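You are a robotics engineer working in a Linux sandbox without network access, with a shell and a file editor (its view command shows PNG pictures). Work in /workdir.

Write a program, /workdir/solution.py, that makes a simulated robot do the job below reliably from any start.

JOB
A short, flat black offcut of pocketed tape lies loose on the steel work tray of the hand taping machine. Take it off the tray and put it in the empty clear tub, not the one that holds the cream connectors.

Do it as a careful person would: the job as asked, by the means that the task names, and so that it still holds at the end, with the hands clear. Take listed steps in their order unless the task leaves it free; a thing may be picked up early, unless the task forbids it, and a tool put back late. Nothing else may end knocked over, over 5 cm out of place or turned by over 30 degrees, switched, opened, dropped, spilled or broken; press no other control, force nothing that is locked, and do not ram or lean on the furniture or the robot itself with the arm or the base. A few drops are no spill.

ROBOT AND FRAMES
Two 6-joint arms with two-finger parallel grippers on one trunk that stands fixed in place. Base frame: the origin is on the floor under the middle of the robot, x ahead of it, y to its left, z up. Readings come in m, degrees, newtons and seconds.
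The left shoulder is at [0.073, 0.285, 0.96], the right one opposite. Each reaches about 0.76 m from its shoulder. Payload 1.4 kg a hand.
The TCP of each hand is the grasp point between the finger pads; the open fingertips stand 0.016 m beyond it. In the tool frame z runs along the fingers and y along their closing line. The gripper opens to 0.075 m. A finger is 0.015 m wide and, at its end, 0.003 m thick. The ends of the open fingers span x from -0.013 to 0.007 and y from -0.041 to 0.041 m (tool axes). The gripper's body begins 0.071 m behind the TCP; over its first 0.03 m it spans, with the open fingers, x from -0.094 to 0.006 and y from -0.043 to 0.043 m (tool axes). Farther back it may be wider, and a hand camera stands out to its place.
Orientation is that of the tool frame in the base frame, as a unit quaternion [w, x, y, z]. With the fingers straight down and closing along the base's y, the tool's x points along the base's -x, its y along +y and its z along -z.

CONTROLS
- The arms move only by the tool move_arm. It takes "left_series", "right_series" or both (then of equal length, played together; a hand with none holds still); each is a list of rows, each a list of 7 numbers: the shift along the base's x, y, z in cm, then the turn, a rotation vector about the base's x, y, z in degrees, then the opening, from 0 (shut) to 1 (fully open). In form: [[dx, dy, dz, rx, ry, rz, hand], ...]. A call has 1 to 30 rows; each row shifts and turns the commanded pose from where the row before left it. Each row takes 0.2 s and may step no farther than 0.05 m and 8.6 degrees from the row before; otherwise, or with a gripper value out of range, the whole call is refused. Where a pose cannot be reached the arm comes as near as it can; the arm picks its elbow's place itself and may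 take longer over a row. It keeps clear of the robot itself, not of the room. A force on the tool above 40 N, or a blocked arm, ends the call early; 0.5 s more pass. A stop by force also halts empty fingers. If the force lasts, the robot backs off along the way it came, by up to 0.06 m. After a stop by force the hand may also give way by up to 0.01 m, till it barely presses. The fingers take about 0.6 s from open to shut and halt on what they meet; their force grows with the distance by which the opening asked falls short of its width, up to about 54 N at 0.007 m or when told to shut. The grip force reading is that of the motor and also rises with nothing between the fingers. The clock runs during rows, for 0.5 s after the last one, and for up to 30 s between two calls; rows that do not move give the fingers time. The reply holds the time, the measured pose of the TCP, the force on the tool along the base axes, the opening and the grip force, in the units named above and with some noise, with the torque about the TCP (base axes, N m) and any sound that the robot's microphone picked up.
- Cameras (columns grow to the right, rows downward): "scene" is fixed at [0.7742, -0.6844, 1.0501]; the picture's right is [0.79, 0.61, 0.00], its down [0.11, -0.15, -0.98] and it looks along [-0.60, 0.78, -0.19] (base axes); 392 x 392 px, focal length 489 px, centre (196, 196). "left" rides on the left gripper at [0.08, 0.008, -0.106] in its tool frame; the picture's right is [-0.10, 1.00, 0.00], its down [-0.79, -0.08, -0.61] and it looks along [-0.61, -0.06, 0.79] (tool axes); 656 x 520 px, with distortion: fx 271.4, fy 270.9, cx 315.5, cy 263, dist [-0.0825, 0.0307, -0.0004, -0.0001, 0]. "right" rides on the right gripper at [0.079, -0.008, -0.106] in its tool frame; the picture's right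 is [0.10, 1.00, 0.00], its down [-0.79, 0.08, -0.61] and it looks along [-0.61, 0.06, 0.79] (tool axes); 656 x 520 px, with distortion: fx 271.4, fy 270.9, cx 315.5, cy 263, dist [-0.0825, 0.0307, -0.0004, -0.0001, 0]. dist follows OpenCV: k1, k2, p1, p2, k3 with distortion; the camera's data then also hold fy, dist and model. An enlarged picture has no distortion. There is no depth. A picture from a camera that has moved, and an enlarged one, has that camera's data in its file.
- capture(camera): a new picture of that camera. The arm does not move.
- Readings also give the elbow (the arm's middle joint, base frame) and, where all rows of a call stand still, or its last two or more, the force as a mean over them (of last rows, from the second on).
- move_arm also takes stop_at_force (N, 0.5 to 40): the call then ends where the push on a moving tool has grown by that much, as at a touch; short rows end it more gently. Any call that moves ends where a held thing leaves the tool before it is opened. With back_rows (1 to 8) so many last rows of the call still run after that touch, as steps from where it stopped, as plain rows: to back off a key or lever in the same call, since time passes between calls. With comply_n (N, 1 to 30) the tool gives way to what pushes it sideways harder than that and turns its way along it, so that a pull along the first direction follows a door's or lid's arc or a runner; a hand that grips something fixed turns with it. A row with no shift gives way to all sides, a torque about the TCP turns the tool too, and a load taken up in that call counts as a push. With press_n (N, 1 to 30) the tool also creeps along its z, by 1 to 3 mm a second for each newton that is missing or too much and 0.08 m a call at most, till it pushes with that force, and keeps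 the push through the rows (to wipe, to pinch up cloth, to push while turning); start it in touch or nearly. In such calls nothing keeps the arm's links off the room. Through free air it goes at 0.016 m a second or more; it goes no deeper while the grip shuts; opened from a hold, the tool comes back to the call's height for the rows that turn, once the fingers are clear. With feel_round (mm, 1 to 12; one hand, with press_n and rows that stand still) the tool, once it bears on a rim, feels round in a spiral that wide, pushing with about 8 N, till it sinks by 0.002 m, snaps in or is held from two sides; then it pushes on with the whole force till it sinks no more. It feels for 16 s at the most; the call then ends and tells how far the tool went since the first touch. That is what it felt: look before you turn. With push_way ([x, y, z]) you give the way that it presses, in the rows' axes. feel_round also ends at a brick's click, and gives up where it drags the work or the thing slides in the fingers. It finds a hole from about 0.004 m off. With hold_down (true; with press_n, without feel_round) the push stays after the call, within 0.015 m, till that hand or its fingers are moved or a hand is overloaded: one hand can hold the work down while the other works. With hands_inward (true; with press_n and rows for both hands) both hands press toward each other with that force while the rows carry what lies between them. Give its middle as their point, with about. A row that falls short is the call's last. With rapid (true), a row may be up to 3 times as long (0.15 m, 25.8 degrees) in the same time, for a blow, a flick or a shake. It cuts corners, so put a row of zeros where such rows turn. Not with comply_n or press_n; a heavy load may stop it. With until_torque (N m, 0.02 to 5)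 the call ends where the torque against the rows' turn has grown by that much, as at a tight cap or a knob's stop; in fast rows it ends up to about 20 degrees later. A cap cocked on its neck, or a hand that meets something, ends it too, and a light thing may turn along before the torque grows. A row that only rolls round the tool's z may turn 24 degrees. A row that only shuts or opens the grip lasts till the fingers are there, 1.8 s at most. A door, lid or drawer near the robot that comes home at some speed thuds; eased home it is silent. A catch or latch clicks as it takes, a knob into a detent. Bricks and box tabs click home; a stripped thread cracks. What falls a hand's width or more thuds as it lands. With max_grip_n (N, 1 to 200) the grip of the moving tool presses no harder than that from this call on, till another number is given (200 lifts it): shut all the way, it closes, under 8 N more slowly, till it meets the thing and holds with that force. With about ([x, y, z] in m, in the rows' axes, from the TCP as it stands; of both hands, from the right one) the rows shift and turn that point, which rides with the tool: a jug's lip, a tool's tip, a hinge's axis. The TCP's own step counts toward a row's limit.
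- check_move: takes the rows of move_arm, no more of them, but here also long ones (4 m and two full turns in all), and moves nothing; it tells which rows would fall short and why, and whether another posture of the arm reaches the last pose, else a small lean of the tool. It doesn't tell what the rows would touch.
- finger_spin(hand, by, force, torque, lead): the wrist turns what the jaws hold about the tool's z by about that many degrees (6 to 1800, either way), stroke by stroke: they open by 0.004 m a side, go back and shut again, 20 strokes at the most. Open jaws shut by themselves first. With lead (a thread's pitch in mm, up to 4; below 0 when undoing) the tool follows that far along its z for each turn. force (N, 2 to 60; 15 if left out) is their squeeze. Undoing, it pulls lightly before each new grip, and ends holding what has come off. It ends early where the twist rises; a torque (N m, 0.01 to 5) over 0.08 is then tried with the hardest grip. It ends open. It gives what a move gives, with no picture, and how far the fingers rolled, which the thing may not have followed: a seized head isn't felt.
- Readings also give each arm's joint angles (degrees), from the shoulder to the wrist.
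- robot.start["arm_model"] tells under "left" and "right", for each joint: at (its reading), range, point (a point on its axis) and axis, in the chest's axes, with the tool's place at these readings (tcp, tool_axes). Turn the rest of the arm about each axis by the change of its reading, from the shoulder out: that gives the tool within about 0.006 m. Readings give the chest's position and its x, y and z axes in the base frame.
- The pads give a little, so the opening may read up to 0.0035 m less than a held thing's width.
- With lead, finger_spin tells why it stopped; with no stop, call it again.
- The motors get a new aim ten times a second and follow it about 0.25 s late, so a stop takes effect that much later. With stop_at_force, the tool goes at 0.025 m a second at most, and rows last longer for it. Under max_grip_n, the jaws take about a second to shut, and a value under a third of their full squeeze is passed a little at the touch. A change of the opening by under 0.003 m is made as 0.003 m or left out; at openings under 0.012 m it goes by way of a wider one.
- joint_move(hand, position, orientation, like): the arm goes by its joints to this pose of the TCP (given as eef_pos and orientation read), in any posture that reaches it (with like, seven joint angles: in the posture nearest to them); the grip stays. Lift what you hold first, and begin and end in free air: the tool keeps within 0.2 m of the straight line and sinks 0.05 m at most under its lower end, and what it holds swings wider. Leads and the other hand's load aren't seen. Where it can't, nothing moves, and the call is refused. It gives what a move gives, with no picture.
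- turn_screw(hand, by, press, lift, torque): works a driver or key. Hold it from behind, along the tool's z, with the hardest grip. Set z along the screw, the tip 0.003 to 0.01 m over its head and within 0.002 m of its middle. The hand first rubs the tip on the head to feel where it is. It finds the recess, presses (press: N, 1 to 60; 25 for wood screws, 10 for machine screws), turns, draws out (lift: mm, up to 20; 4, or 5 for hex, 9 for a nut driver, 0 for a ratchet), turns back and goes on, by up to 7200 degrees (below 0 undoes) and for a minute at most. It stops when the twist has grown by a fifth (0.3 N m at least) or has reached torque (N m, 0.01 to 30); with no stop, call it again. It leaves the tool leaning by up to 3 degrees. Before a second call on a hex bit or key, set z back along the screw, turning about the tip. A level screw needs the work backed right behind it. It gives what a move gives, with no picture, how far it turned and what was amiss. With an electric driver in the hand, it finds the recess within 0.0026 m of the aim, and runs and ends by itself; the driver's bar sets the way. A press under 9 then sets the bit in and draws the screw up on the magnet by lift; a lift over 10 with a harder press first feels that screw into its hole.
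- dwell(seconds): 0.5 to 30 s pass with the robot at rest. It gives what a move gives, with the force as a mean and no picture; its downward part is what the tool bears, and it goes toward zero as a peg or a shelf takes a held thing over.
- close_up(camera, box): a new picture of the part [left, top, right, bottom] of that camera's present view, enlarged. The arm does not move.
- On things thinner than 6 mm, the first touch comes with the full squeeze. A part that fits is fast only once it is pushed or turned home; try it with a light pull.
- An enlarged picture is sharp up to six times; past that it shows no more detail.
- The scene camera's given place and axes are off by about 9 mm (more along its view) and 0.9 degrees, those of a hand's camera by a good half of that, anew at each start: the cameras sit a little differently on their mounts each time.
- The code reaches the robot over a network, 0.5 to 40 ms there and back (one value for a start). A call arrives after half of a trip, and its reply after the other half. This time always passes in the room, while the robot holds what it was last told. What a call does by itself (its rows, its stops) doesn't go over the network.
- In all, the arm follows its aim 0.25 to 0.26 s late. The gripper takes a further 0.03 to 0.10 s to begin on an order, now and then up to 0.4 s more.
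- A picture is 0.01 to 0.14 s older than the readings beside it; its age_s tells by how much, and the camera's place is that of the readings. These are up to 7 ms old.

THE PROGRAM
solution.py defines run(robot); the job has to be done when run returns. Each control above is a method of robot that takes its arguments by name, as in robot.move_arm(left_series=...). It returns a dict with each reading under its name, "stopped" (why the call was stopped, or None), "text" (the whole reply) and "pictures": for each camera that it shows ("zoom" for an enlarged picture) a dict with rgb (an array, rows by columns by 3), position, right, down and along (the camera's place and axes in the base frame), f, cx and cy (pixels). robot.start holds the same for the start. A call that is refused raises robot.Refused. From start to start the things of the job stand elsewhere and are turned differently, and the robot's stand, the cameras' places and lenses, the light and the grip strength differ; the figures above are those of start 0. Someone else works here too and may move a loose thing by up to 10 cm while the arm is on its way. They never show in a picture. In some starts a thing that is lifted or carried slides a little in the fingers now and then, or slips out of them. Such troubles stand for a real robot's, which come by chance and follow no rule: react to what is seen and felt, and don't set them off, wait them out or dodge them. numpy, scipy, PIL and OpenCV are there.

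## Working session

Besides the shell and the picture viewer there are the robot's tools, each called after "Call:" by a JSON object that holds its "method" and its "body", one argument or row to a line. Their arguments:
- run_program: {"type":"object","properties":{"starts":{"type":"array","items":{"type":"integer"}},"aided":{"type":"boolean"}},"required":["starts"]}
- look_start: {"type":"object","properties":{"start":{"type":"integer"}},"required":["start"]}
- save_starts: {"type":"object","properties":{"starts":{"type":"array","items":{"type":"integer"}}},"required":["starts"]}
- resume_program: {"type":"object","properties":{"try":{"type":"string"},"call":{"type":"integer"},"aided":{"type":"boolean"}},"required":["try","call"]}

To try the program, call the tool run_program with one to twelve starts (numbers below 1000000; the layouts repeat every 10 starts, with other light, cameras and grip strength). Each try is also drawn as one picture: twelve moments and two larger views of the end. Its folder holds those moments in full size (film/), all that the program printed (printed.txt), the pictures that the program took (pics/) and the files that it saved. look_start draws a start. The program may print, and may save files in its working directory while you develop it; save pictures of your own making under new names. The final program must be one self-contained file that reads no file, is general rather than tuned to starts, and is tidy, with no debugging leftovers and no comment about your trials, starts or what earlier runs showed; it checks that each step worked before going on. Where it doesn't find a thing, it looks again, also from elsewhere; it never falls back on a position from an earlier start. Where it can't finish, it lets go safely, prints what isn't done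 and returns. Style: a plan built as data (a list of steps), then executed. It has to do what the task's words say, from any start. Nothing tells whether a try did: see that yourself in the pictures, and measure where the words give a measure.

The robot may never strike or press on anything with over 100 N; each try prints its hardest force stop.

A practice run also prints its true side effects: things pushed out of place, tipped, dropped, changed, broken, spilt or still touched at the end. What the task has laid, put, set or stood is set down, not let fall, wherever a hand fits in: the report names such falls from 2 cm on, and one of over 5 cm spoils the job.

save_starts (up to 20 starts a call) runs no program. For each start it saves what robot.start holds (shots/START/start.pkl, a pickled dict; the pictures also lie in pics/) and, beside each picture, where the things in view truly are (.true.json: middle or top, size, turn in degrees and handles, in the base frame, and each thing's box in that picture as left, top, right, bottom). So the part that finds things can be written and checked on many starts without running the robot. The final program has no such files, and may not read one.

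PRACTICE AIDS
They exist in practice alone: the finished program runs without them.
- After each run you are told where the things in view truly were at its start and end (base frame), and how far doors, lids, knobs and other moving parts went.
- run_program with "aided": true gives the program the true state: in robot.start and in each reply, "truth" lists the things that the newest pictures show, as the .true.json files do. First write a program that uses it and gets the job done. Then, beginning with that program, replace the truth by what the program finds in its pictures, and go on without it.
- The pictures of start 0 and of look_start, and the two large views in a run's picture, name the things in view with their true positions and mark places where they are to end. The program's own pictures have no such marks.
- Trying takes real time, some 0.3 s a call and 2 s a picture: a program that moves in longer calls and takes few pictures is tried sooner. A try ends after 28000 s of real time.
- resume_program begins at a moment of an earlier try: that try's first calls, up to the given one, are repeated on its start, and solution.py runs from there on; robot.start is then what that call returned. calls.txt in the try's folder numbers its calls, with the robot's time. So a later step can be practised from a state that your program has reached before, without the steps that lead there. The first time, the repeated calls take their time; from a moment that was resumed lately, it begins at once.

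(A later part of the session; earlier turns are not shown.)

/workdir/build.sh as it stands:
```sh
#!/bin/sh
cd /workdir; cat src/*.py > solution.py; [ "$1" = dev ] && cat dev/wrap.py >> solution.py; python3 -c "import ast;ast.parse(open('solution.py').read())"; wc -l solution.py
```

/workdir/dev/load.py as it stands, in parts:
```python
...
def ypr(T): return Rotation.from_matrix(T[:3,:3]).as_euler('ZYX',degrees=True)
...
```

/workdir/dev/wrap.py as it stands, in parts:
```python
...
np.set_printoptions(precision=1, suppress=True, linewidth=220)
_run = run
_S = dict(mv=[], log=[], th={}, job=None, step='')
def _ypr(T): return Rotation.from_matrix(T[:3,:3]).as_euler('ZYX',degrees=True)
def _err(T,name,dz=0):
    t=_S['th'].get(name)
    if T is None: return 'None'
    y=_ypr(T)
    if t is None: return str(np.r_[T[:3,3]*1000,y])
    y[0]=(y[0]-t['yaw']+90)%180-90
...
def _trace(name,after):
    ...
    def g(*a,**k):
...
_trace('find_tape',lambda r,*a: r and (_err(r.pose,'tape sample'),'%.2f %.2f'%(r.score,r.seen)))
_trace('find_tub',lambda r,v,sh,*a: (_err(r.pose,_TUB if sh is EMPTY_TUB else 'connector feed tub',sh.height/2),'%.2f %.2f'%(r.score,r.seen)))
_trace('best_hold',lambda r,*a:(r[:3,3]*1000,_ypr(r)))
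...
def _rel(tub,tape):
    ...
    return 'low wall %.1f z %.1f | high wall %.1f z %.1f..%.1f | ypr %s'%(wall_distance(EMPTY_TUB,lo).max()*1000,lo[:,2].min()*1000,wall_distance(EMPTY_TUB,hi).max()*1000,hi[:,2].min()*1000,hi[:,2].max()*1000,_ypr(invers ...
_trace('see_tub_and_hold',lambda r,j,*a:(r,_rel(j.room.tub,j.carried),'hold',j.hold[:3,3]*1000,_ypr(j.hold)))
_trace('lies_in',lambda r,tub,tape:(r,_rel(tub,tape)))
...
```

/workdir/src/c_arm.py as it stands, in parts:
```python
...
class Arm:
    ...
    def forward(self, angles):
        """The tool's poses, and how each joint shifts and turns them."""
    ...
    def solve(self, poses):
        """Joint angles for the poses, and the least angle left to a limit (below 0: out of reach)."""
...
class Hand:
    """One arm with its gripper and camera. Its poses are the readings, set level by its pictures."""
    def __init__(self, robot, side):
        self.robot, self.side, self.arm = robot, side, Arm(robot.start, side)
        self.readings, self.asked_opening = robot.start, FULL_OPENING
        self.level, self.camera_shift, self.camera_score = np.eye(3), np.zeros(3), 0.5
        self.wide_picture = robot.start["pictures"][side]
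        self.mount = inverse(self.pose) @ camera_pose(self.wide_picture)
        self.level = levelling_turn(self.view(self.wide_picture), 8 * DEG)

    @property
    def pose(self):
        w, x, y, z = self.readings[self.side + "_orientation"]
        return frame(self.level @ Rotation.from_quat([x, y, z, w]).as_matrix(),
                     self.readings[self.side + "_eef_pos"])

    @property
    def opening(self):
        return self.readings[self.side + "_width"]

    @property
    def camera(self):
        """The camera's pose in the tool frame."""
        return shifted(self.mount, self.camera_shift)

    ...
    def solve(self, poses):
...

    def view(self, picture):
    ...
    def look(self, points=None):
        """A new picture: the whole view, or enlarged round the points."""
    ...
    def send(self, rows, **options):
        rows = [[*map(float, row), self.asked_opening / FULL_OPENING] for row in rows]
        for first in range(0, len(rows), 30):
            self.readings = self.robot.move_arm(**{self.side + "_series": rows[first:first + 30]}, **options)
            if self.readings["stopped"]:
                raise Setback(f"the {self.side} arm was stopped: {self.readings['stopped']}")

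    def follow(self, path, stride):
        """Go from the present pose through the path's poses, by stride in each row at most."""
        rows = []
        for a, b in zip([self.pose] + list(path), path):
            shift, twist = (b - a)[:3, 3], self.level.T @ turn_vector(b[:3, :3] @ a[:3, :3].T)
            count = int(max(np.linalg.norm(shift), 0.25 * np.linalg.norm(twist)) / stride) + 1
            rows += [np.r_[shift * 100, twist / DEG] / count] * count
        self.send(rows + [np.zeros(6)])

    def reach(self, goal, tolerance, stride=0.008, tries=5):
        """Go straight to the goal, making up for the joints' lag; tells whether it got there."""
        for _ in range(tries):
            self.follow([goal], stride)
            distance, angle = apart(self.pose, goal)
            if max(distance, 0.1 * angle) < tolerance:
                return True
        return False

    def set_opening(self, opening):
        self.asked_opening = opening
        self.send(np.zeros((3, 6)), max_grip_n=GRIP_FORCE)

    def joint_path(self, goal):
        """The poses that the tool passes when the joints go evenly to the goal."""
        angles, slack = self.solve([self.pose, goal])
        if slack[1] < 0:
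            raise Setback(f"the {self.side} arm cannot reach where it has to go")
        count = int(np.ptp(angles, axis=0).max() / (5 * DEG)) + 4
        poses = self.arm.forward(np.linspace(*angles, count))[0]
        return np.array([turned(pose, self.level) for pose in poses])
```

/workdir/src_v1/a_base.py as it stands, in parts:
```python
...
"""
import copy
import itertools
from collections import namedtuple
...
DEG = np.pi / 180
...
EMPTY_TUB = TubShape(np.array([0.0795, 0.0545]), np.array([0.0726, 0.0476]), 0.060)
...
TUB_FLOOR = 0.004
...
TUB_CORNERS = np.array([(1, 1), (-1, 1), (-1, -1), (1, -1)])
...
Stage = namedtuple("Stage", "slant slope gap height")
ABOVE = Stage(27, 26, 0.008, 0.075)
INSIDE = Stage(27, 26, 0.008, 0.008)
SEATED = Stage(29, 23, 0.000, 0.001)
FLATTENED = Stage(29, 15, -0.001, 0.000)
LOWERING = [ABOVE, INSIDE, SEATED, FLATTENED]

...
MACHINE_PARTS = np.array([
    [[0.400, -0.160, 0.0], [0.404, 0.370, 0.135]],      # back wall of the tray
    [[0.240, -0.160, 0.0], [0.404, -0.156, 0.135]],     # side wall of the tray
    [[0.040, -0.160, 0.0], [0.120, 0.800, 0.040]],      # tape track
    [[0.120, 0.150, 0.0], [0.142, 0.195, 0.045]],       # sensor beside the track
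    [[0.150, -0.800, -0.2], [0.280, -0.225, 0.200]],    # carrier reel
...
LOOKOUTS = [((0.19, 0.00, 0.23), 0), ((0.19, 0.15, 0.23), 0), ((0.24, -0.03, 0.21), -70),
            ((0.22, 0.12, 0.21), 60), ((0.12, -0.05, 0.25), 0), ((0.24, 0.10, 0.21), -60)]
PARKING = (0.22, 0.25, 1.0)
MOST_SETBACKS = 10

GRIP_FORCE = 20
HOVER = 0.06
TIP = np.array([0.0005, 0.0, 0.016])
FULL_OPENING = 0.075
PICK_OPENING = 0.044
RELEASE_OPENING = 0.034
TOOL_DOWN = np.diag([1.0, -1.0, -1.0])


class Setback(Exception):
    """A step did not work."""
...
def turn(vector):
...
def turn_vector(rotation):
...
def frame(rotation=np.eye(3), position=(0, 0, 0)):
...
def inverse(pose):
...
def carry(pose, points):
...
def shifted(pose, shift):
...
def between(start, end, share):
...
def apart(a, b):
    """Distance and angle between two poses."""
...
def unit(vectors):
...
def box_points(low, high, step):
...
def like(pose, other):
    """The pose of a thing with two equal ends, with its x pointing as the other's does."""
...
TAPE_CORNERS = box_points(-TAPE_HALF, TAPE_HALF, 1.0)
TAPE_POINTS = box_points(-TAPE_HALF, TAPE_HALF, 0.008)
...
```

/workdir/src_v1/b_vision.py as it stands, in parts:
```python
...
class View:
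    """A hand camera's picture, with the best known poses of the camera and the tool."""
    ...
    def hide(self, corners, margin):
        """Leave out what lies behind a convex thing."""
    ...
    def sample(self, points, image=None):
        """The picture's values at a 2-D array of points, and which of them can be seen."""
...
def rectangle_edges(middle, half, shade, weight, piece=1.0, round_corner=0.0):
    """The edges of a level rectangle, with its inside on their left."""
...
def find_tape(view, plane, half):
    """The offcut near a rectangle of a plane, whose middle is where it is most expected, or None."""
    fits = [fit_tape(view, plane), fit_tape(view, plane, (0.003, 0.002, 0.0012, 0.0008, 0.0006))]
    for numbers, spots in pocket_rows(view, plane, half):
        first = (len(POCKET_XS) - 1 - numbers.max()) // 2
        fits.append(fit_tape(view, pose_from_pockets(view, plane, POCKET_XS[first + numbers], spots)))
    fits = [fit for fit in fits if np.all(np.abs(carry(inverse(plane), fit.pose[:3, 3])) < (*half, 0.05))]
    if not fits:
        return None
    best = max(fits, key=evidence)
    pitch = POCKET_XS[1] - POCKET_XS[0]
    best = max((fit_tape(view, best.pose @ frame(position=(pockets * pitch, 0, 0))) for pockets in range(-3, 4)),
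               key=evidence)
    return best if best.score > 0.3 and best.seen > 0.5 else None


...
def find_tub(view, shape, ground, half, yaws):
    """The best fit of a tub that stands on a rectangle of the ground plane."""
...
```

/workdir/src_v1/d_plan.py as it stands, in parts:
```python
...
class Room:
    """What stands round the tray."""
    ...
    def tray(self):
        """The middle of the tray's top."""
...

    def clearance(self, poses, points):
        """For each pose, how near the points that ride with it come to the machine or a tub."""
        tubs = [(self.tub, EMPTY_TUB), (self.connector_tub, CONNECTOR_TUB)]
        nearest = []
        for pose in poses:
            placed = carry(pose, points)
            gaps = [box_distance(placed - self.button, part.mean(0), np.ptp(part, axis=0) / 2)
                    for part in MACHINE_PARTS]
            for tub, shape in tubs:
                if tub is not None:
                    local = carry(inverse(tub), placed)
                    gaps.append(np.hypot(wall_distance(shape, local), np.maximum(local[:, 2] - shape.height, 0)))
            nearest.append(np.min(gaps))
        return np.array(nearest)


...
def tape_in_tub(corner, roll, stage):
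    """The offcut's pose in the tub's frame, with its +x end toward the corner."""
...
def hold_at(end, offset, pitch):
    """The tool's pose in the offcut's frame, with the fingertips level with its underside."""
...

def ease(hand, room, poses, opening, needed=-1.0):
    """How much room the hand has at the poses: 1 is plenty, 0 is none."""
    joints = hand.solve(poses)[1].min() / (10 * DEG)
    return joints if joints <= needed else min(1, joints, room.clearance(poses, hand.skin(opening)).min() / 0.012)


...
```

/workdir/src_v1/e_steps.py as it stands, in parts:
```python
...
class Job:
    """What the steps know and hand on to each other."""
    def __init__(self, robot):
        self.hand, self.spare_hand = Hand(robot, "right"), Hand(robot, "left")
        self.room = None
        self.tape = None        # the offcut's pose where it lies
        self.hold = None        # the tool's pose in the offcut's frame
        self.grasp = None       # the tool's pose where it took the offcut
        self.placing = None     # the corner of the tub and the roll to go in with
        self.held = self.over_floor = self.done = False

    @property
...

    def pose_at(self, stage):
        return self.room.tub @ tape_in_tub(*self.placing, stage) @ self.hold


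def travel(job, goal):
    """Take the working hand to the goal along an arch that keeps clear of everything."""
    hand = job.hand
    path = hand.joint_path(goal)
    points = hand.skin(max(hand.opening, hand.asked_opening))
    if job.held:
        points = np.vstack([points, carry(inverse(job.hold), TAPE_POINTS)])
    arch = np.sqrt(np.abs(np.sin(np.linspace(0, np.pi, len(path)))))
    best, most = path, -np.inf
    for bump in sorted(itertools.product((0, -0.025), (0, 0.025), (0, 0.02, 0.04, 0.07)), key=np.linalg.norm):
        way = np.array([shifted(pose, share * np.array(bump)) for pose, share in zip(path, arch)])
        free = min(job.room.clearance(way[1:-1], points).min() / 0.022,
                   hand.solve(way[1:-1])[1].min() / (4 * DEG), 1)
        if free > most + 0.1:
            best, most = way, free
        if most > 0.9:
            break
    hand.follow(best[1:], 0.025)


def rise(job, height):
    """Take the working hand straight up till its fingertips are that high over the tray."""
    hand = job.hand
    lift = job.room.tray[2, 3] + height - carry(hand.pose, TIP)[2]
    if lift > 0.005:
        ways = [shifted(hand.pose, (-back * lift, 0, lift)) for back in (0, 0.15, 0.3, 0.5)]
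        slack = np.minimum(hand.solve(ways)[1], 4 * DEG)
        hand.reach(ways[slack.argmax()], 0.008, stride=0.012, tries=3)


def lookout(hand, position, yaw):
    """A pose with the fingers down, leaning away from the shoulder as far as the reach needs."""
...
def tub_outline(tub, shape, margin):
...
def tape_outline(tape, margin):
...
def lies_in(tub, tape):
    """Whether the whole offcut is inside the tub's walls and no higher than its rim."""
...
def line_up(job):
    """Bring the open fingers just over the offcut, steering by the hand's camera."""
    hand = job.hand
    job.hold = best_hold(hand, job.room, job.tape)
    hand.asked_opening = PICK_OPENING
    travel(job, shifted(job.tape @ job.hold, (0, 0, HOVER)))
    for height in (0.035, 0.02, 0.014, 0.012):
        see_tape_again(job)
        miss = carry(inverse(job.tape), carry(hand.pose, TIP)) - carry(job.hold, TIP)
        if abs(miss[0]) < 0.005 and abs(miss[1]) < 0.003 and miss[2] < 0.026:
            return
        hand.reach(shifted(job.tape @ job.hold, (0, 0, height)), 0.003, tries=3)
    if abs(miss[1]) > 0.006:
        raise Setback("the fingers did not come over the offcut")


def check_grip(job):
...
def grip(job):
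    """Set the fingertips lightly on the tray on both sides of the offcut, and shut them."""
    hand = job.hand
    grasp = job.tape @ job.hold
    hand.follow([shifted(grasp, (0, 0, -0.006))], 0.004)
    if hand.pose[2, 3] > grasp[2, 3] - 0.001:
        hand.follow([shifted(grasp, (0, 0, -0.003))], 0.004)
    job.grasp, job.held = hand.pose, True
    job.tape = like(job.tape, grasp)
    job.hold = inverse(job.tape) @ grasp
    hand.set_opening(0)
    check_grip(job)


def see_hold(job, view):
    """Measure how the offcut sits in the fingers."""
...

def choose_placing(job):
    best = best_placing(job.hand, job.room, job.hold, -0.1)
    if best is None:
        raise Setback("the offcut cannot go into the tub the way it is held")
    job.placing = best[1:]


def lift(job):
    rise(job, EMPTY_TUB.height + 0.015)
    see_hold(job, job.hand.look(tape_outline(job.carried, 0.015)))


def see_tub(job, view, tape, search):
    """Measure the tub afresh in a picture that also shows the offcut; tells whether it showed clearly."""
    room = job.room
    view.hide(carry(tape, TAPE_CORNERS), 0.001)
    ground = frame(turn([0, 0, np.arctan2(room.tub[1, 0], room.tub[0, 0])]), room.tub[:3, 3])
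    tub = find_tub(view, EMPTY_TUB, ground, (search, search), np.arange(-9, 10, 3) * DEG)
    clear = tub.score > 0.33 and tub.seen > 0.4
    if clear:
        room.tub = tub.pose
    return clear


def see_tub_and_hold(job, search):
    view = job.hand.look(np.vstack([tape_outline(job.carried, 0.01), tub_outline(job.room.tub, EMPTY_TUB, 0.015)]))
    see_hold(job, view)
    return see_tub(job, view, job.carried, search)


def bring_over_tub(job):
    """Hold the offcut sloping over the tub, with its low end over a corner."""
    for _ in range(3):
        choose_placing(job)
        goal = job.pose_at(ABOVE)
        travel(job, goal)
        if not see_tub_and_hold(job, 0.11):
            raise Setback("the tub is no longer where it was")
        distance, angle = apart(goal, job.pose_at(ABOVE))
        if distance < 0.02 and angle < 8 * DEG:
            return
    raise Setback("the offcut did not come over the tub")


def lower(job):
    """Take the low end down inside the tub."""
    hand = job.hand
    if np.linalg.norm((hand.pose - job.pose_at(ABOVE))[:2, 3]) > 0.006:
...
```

```bash
cd /workdir && python3 - <<'E'
import re
def sub(path,old,new):
    s=open(path).read(); assert s.count(old)==1,(path,old,s.count(old)); open(path,'w').write(s.replace(old,new))
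A,B,C,D,S=['src/'+n for n in ('a_base.py','b_vision.py','c_arm.py','d_plan.py','e_steps.py')]
sub(A,'''ABOVE = Stage(27, 26, 0.008, 0.075)
INSIDE = Stage(27, 26, 0.008, 0.008)
SEATED = Stage(29, 23, 0.000, 0.001)
FLATTENED = Stage(29, 15, -0.001, 0.000)
''','''ABOVE = Stage(28, 26, 0.009, 0.075)
INSIDE = Stage(28, 26, 0.009, 0.008)
SEATED = Stage(29, 24, -0.002, 0.001)
FLATTENED = Stage(29, 15.5, -0.002, 0.000)
''')
sub(A,'HOVER = 0.06\n','TOUCH_FORCE = 9\nHOVER = 0.07\n')
sub(A,'TOOL_DOWN = np.diag([1.0, -1.0, -1.0])\n','''TOOL_DOWN = np.diag([1.0, -1.0, -1.0])
JOINT_LAG = np.array([0.12, 0.5, 0.25, 0.1, 0.25, 0.1]) * DEG    # how far friction keeps each joint behind
''')
sub(B,'best.seen > 0.5 else None','best.seen > 0.35 else None')
sub(C,'''        self.readings, self.asked_opening = robot.start, FULL_OPENING
''','''        self.readings, self.asked_opening = robot.start, FULL_OPENING
        self.lag = np.zeros(6)
''')
sub(C,'''            if self.readings["stopped"]:
''','''            if self.readings["stopped"]:
                self.lag = np.zeros(6)
''')
s=open(C).read()
a,b=s.index('    def follow('),s.index('    def set_opening')
s=s[:a]+'''    def follow(self, path, stride):
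        """Go through the path's poses, by stride in each row at most, leading each joint by its lag."""
        poses = [self.pose]
        for end in path:
            start, (distance, angle) = poses[-1], apart(poses[-1], end)
            count = int(max(distance, 0.25 * angle) / stride) + 1
            poses += [between(start, end, row / count) for row in range(1, count + 1)]
        angles = self.solve(poses)[0]
        rows = []
        for a, b, change, effect in zip(poses, poses[1:], np.diff(angles, axis=0), self.arm.forward(angles)[1]):
            lag = np.clip(self.lag + JOINT_LAG * change / (0.1 * DEG), -JOINT_LAG, JOINT_LAG)
            step = np.r_[(b - a)[:3, 3], self.level.T @ turn_vector(b[:3, :3] @ a[:3, :3].T)]
            rows.append((step + effect @ (lag - self.lag)) * np.repeat([100, 1 / DEG], 3))
            self.lag = lag
        self.send(rows + [np.zeros(6)])
        self.lag = np.clip(self.lag + angles[-1] - self.solve([self.pose])[0][0], -JOINT_LAG, JOINT_LAG)

    def reach(self, goal, tolerance, stride=0.008, tries=3):
        """Go straight to the goal and correct what is left; going down, feel for things in the way."""
        legs = int(max(self.pose[2, 3] - goal[2, 3], 0) / 0.04)
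        for leg in range(legs + tries):
            downward = goal[2, 3] < self.pose[2, 3]
            self.follow([between(self.pose, goal, 1 / max(legs + 1 - leg, 1))], stride)
            if downward and self.readings[self.side + "_force"][2] > TOUCH_FORCE:
                raise Setback("something is in the way below the hand")
            distance, angle = apart(self.pose, goal)
            if max(distance, 0.1 * angle) < tolerance:
                break

'''+s[b:]
open(C,'w').write(s)

s=open(D).read()
a=s.index('def ease(')
s=s[:a]+'''def ease(hand, room, poses, points):
    """How much room the joints, and the points that ride with the tool, have: 1 is plenty, 0 is none."""
    return min(1, hand.solve(poses)[1].min() / JOINT_ROOM, room.clearance(poses, points).min() / HAND_ROOM)


def best_placing(hand, room, hold, needed):
    """For a hold on the offcut, the best (score, corner of the tub, roll) over needed, or None."""
    choices = list(itertools.product(TUB_CORNERS, np.array(sorted(range(-32, 33, 4), key=abs)) * DEG))
    ways = np.array([[room.tub @ tape_in_tub(corner, roll, stage) @ hold for stage in LOWERING]
                     for corner, roll in choices])
    joints = hand.solve(ways[:, ::3].reshape(-1, 4, 4))[1].reshape(len(choices), -1).min(1) / JOINT_ROOM
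    skin, best = hand.skin(RELEASE_OPENING), None
    for (corner, roll), way, free in zip(choices, ways, np.minimum(joints, 1)):
        camera_over_rim = (inverse(room.tub) @ way[1] @ hand.camera)[2, 3] - EMPTY_TUB.height
        cost = 0.4 * abs(roll) + 8 * max(0.04 - camera_over_rim, 0)
        if free - cost > needed:
            score = min(free, room.clearance(way[1::2], skin).min() / HAND_ROOM) - cost
            if score > needed:
                needed, best = score, (score, corner, roll)
    return best


def best_hold(hand, room, tape):
    """The hold with which the offcut is best taken from where it lies and laid in the tub."""
    offsets, pitches = (0.01, 0, -0.01, -0.02, -0.03, -0.04), np.array([-8, 0, 6, 11, 16, 21, 26]) * DEG
    holds = sorted((0.3 * abs(pitch - 6 * DEG) + 3 * abs(offset), offset, pitch)
                   for offset, pitch in itertools.product(offsets, pitches))
    skin, best, needed = hand.skin(PICK_OPENING), None, -0.3
    for cost, offset, pitch in holds:
        grasps = {end: tape @ hold_at(end, offset, pitch) for end in (0, np.pi)}
        taking, end = max((ease(hand, room, [grasp, shifted(grasp, (0, 0, HOVER))], skin), end)
                          for end, grasp in grasps.items())
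        taking = min(1.3 * taking, 1)
        if taking > max(0.1, needed + cost):
            placing = best_placing(hand, room, hold_at(0, offset, pitch), needed + cost)
            if placing:
                best, needed = (end, offset, pitch), min(taking, placing[0]) - cost
    if best is None:
        raise Setback("no hold on the offcut leaves the hand enough room")
    return hold_at(*best)
'''
s=s.replace('''    def clearance(self''','''    def hide_walls(self, view):
        """Leave out of a picture what a wall of the tray hides from a camera beyond it."""
        back, side = self.button + MACHINE_PARTS[:2]
        x, y, _ = view.camera[:3, 3]
        for wall, beyond in ((back, x > back[0, 0]), (side, y < side[1, 1])):
            if beyond:
                view.hide(box_points(*wall, 1.0), 0.003)

    def clearance(self''')
open(D,'w').write(s)
sub(A,'HOVER = 0.07\n','HOVER = 0.07\nHAND_ROOM = 0.014\nJOINT_ROOM = 10 * DEG\n')
E
sed -n '/^def tub_outline/,$p' src/e_steps.py > /dev/null; cat > dev/t4.py <<'E'
exec(open('/workdir/dev/load.py').read())
class R: pass
def things(i):
    th={}
    for c in ['scene','right','left']:
        for t in json.load(open(f'shots/{i}/pics/000_{c}.true.json'))['things']: th.setdefault(t['name'],t)
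    return th
def tp(t,z=None):
    c=list(t['centre']); c[2]=z or c[2]; return frame(turn([0,0,t['yaw']*DEG]),c)
if __name__=='__main__':
  for i in range(10):
    r=R(); r.start=pickle.load(open(f'shots/{i}/start.pkl','rb')); th=things(i)
    for side in ('right',):
        h=Hand(r,side); room=Room(np.array(th['near hand taper feed button']['handles'][0])); room.tub=tp(th['near hand taper reject tub'],.736); room.connector_tub=tp(th['connector feed tub'],.736)
        tape=tp(th['tape sample']); t0=time.time()
        try: H=best_hold(h,room,tape)
        except Setback as e: print(i,side,e); continue
        g=tape@H; t1=time.time()
        tt=like(tape,g); hold=inverse(tt)@g; sc,corner,roll=best_placing(h,room,hold,-1)
        way=[room.tub@tape_in_tub(corner,roll,s)@hold for s in LOWERING]
        print(i,'%.1fs'%(t1-t0),'off %.0f'%(carry(hold,TIP)[0]*1000),'p',ypr(hold)[1].round(),'gyaw',(ypr(g)[0]%360-180).round(),'place %.2f'%sc,'yaw',(ypr(way[-1])[0]%360-180).round(),'roll %.0f'%(roll/DEG),'slack',(h.solve([g]+way)[1]/DEG).round(),'clear',(room.clearance([g],h.skin(PICK_OPENING))*1000).round(),(room.clearance(way,h.skin(RELEASE_OPENING))*1000).round(),'cam %.0f'%(((way[1]@h.camera)[2,3]-.796)*1000))
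E
python3 dev/t4.py
```

```text
0 0.6s off 0 p 6.0 gyaw 107.0 place 0.94 yaw -54.0 roll 8 slack [24. 19. 22. 23. 23.] clear [11.] [60. 23. 21. 16.] cam 51
1 2.2s off -30 p 6.0 gyaw 103.0 place 0.86 yaw 55.0 roll 20 slack [24. 17. 20. 22. 14.] clear [16.] [40. 16. 13. 15.] cam 63
2 2.1s off -40 p 16.0 gyaw -64.0 place 0.86 yaw 78.0 roll 20 slack [21. 14. 17. 18. 11.] clear [28.] [40. 21. 23. 14.] cam 45
3 1.4s off -20 p 16.0 gyaw 59.0 place 0.94 yaw 59.0 roll 4 slack [21. 15. 18. 20. 12.] clear [22.] [39. 15.  8. 16.] cam 36
4 1.2s off -10 p 0.0 gyaw -90.0 place 0.92 yaw 75.0 roll 12 slack [ 7. 12. 16. 17. 11.] clear [14.] [54. 23. 13. 14.] cam 68
5 1.5s off -30 p 11.0 gyaw 75.0 place 0.85 yaw 53.0 roll 16 slack [22. 20. 23. 24. 17.] clear [9.] [33. 20. 19. 14.] cam 52
6 1.0s off -20 p 6.0 gyaw 117.0 place 0.96 yaw 71.0 roll 4 slack [26. 11. 15. 17. 10.] clear [12.] [56. 18.  8. 18.] cam 59
7 1.4s off -20 p 11.0 gyaw -62.0 place 0.94 yaw 60.0 roll 8 slack [21. 22. 25. 26. 20.] clear [14.] [39. 21. 21. 15.] cam 49
8 2.1s off -30 p 21.0 gyaw -77.0 place 0.75 yaw 63.0 roll 12 slack [15. 14. 16. 18.  9.] clear [12.] [39. 18. 19. 13.] cam 29
9 0.5s off 0 p 6.0 gyaw -72.0 place 1.00 yaw 101.0 roll 0 slack [13. 11. 15. 14. 11.] clear [16.] [51. 25. 16. 15.] cam 50
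```

```bash
cd /workdir && python3 - <<'E'
def sub(path,old,new):
    s=open(path).read(); assert s.count(old)==1,(path,old,s.count(old)); open(path,'w').write(s.replace(old,new))
A,B,C,D,S=['src/'+n for n in ('a_base.py','b_vision.py','c_arm.py','d_plan.py','e_steps.py')]
sub(D,'room.clearance(way[1::2], skin)','room.clearance(way[1:], skin)')
sub(S,'''        self.held = self.over_floor = self.done = False
''','''        self.tries = 0          # how often it was brought over the tub in this hold
        self.held = self.over_floor = self.done = False
''')
sub(S,'''    def pose_at(self, stage):''','''    @property
    def points(self):
        """Points on the gripper and on what it holds, in the tool frame."""
        skin = self.hand.skin(max(self.hand.opening, self.hand.asked_opening))
        return np.vstack([skin, carry(inverse(self.hold), TAPE_POINTS)]) if self.held else skin

    def pose_at(self, stage):''')
sub(S,'''    hand = job.hand
    path = hand.joint_path(goal)
    points = hand.skin(max(hand.opening, hand.asked_opening))
    if job.held:
        points = np.vstack([points, carry(inverse(job.hold), TAPE_POINTS)])
''','''    hand, points = job.hand, job.points
    path = hand.joint_path(goal)
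''')
sub(S,'''    """Take the working hand straight up till its fingertips are that high over the tray."""
    hand = job.hand
    lift = job.room.tray[2, 3] + height - carry(hand.pose, TIP)[2]
''','''    """Take the working hand up till it and its load are that high over the tray."""
    hand = job.hand
    lift = job.room.tray[2, 3] + height - carry(hand.pose, job.points)[:, 2].min()
''')
sub(S,'0.008, stride=0.012, tries=3)','0.008, stride=0.012)')
sub(S,'''        hand.reach(shifted(job.tape @ job.hold, (0, 0, height)), 0.003, tries=3)''','''        hand.reach(shifted(job.tape @ job.hold, (0, 0, height)), 0.003)''')
sub(S,"job.grasp, job.held = hand.pose, True","job.grasp, job.held, job.tries = hand.pose, True, 0")
s=open(S).read()
a=s.index('def choose_placing(')
s=s[:a]+'''def lift(job):
    rise(job, EMPTY_TUB.height + 0.015)
    see_hold(job, job.hand.look(tape_outline(job.carried, 0.015)))


def choose_placing(job):
    best = best_placing(job.hand, job.room, job.hold, -0.3)
    if best is None:
        raise Setback("the offcut cannot go into the tub the way it is held")
    job.placing = best[1:]


def sighting_pose(job, slopes=(26, 13, 0)):
    """A pose near the offcut's way in from which the hand's camera sees the tub well."""
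    hand, room, points = job.hand, job.room, job.points
    lines = rectangle_edges((0, 0, 0), EMPTY_TUB.rim, 0, 1, piece=0.02)
    marks = carry(room.tub, [[edge.start + (0, 0, z) for edge in lines] for z in (0, EMPTY_TUB.height)])
    rated = []
    for slope, back, up in itertools.product(slopes, (-0.03, 0, 0.03, 0.06, 0.09), (0, 0.03)):
        tape = room.tub @ tape_in_tub(*job.placing, ABOVE._replace(slope=slope))
        tape = shifted(tape, back * unit(tape[:3, 0] * (1, 1, 0)) + (0, 0, up))
        pose = tape @ job.hold
        view = View(hand.wide_picture, pose @ hand.camera, pose, hand.opening)
        view.hide(carry(tape, TAPE_CORNERS), 0.001)
        room.hide_walls(view)
        steepness = unit(view.camera[:3, 3] - marks[1].mean(0))[2]
        sight = view.sample(marks)[1].mean() * min(steepness / 0.6, 1) ** 0.5
        free = min(ease(hand, room, [pose], points) - 0.8, 0)
        rated.append((sight + 2 * free + 0.003 * slope - 0.5 * (abs(back) + up), pose))
    return max(rated, key=lambda pair: pair[0])[1]


def see_tub(job, view, tape, search):
    """Measure the tub afresh in a picture that also shows the offcut; tells whether it showed clearly."""
    room = job.room
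    view.hide(carry(tape, TAPE_CORNERS), 0.001)
    room.hide_walls(view)
    ground = frame(turn([0, 0, np.arctan2(room.tub[1, 0], room.tub[0, 0])]), room.tub[:3, 3])
    tub = max((find_tub(view, EMPTY_TUB, shifted(ground, (0, 0, z)), (search, search), np.arange(-9, 10, 3) * DEG)
               for z in (-0.007, 0, 0.007)), key=evidence)
    clear = tub.score > 0.33 and tub.seen > 0.4
    if clear:
        room.tub = tub.pose
    return clear


def sight_tub(job):
    """Carry the offcut to the tub, and measure the two in one picture."""
    hand, room = job.hand, job.room
    check_grip(job)
    job.tries += 1
    if job.tries > 3:
        raise Setback("the offcut does not go into the tub in this hold")
    for _ in range(3):
        expected = room.tub
        choose_placing(job)
        travel(job, sighting_pose(job))
        view = hand.look(np.vstack([tape_outline(job.carried, 0.01), tub_outline(room.tub, EMPTY_TUB, 0.02)]))
        see_hold(job, view)
        if not see_tub(job, view, job.carried, 0.11):
            raise Setback("the tub is no longer where it was")
        distance, angle = apart(room.tub, expected)
        if distance < 0.025 and angle < 8 * DEG:
            return
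    raise Setback("the tub was not seen twice in the same place")


def tape_corners_in_tub(job):
    """Measure the held offcut, and give its corners in the tub's frame."""
    see_hold(job, job.hand.look(np.vstack([tape_outline(job.carried, 0.01), tub_outline(job.room.tub, EMPTY_TUB, 0.015)])))
    return carry(inverse(job.room.tub) @ job.carried, TAPE_CORNERS)


def lower(job):
    """Take the low end down inside the tub."""
    hand = job.hand
    travel(job, job.pose_at(ABOVE))
    if np.linalg.norm((hand.pose - job.pose_at(ABOVE))[:2, 3]) > 0.005:
        hand.reach(job.pose_at(ABOVE), 0.005, tries=2)
    hand.reach(job.pose_at(INSIDE), 0.004)
    if tape_corners_in_tub(job)[:, 2].min() > 0.025:
        raise Setback("the offcut's low end did not go into the tub")
    job.over_floor = True


def seat(job):
    """Set the low end on the floor in the corner, then bring the other end under the rim."""
    for stage in (SEATED, FLATTENED):
        job.hand.reach(job.pose_at(stage._replace(gap=stage.gap - 0.002 * (job.tries - 1))), 0.003, stride=0.005)
    heights = tape_corners_in_tub(job)[:, 2]
    if heights.min() > TUB_FLOOR + 0.008 or heights.max() > EMPTY_TUB.height + 0.005:
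        raise Setback("the offcut did not go under the rim")


def release(job):
    """Open just enough to free the offcut, and draw the fingers out of the tub."""
    job.tape = job.carried
    job.hand.set_opening(RELEASE_OPENING)
    job.held = job.over_floor = False
    rise(job, EMPTY_TUB.height + 0.04)


def check(job):
    hand, room = job.hand, job.room
    view = hand.look(tub_outline(room.tub, EMPTY_TUB, 0.02))
    tape = find_tape(view, job.tape, (0.11, 0.05))
    if tape is None:
        raise Setback("the offcut is not seen in the tub")
    if not see_tub(job, view, tape.pose, 0.015) or not lies_in(room.tub, tape.pose):
        raise Setback("the offcut is not seen wholly in the tub")
    place, yaw = LOOKOUTS[0]
    travel(job, lookout(hand, room.button + place, yaw * DEG))
    job.done = True


def back_out(job):
    """Take the hand up out of the tub, keeping its hold."""
    rise(job, EMPTY_TUB.height + 0.015)
    job.over_floor = False


def let_go(job):
    """Set down whatever is held, and take the hand up clear of the tray."""
    hand = job.hand
    if job.held and hand.opening > 0.003 and not job.over_floor:
        with contextlib.suppress(Setback, hand.robot.Refused):
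            rise(job, EMPTY_TUB.height + 0.015)
            travel(job, shifted(job.grasp, (0, 0, HOVER)))
            hand.reach(job.grasp, 0.003)
    if job.held:
        job.held = job.over_floor = False
        hand.set_opening(RELEASE_OPENING)
    if job.room is not None:
        rise(job, EMPTY_TUB.height + 0.04)


# Each step checks its own outcome. After a setback its recovery runs, and the plan goes on from back_to.
Step = namedtuple("Step", "name action recovery back_to")
PLAN = [
    Step("find the machine", find_machine, let_go, "find the machine"),
    Step("park the left hand", park_spare_hand, let_go, "park the left hand"),
    Step("survey the tray", survey, let_go, "survey the tray"),
    Step("line up over the offcut", line_up, let_go, "survey the tray"),
    Step("grip the offcut", grip, let_go, "survey the tray"),
    Step("lift the offcut", lift, let_go, "survey the tray"),
    Step("carry it to the empty tub", sight_tub, let_go, "survey the tray"),
    Step("lower one end into the tub", lower, back_out, "carry it to the empty tub"),
    Step("seat it under the rim", seat, back_out, "carry it to the empty tub"),
    Step("release it", release, let_go, "survey the tray"),
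    Step("check that it lies in the tub", check, let_go, "survey the tray"),
]


def run(robot):
    job, names = Job(robot), [step.name for step in PLAN]
    index = setbacks = 0
    while not job.done and setbacks < MOST_SETBACKS:
        step = PLAN[index]
        try:
            step.action(job)
            index += 1
        except (Setback, robot.Refused) as trouble:
            print(f"Setback in '{step.name}': {trouble}")
            index, setbacks = names.index(step.back_to), setbacks + 1
            recovery = step.recovery if setbacks < MOST_SETBACKS else let_go
            with contextlib.suppress(Setback, robot.Refused):
                recovery(job)
    print("Done: the offcut lies in the empty tub." if job.done else
          "Not done: the offcut is not seen to lie in the empty tub.")
'''
open(S,'w').write(s)
sub(A,'import copy\n','import contextlib\nimport copy\n')
sub(A,'MOST_SETBACKS = 10','MOST_SETBACKS = 14')
# dev wrapper
W='dev/wrap.py'
sub(W,"_trace('see_tub_and_hold',lambda r,j,*a:(r,_rel(j.room.tub,j.carried),'hold',j.hold[:3,3]*1000,_ypr(j.hold)))",
"""_trace('tape_corners_in_tub',lambda r,j,*a:(_rel(j.room.tub,j.carried),'tip',carry(j.hold,TIP)*1000,_ypr(j.hold)))
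_trace('see_tub',lambda r,j,*a:(r,_err(j.room.tub,_TUB,.03)))
_trace('sighting_pose',lambda r,j,*a:(carry(inverse(j.room.tub@tape_in_tub(*j.placing,ABOVE)),(r@inverse(j.hold))[:3,3])*1000,_ypr(r@inverse(j.hold))))
import os as _os
if _os.path.exists('/workdir/dev/EXTRA') or globals().get('EXTRA'):
    _lower=lower
    def lower(job):
        if job.tries==1:
            for sl in (0,13,26,None):
                _S['step']='extra %s'%sl
                travel(job,sighting_pose(job,(sl,)) if sl is not None else job.pose_at(ABOVE))
                job.hand.look(np.vstack([tape_outline(job.carried, 0.01), tub_outline(job.room.tub, EMPTY_TUB, 0.02)]))
            _S['step']='lower'
        _lower(job)
    _see=see_tape_again
    def see_tape_again(job):
        if job.hand.pose[2,3]>job.tape[2,3]+.062: job.hand.look()
        _see(job)
    PLAN=[s._replace(action=lower) if s.action is _lower else s for s in PLAN]""")
sub(W,"_trace('find_tub',lambda r,v,sh,*a: (_err(r.pose,_TUB if sh is EMPTY_TUB else 'connector feed tub',sh.height/2),'%.2f %.2f'%(r.score,r.seen)))",
"_trace('find_tub',lambda r,v,sh,*a: (_err(r.pose,_TUB if sh is EMPTY_TUB else 'connector feed tub',sh.height/2),'%.2f %.2f'%(r.score,r.seen)))")
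s=open(W).read().replace("if _os.path.exists('/workdir/dev/EXTRA') or globals().get('EXTRA'):","if EXTRA:").replace("import os as _os\n","").replace("_run = run\n","_run = run\nEXTRA=True\n")
open(W,'w').write(s)
E
cat build.sh; ./build.sh dev; python3 -c "import solution"
```

```text
#!/bin/sh
cd /workdir; cat src/*.py > solution.py; [ "$1" = dev ] && cat dev/wrap.py >> solution.py; python3 -c "import ast;ast.parse(open('solution.py').read())"; wc -l solution.py
1262 solution.py
```

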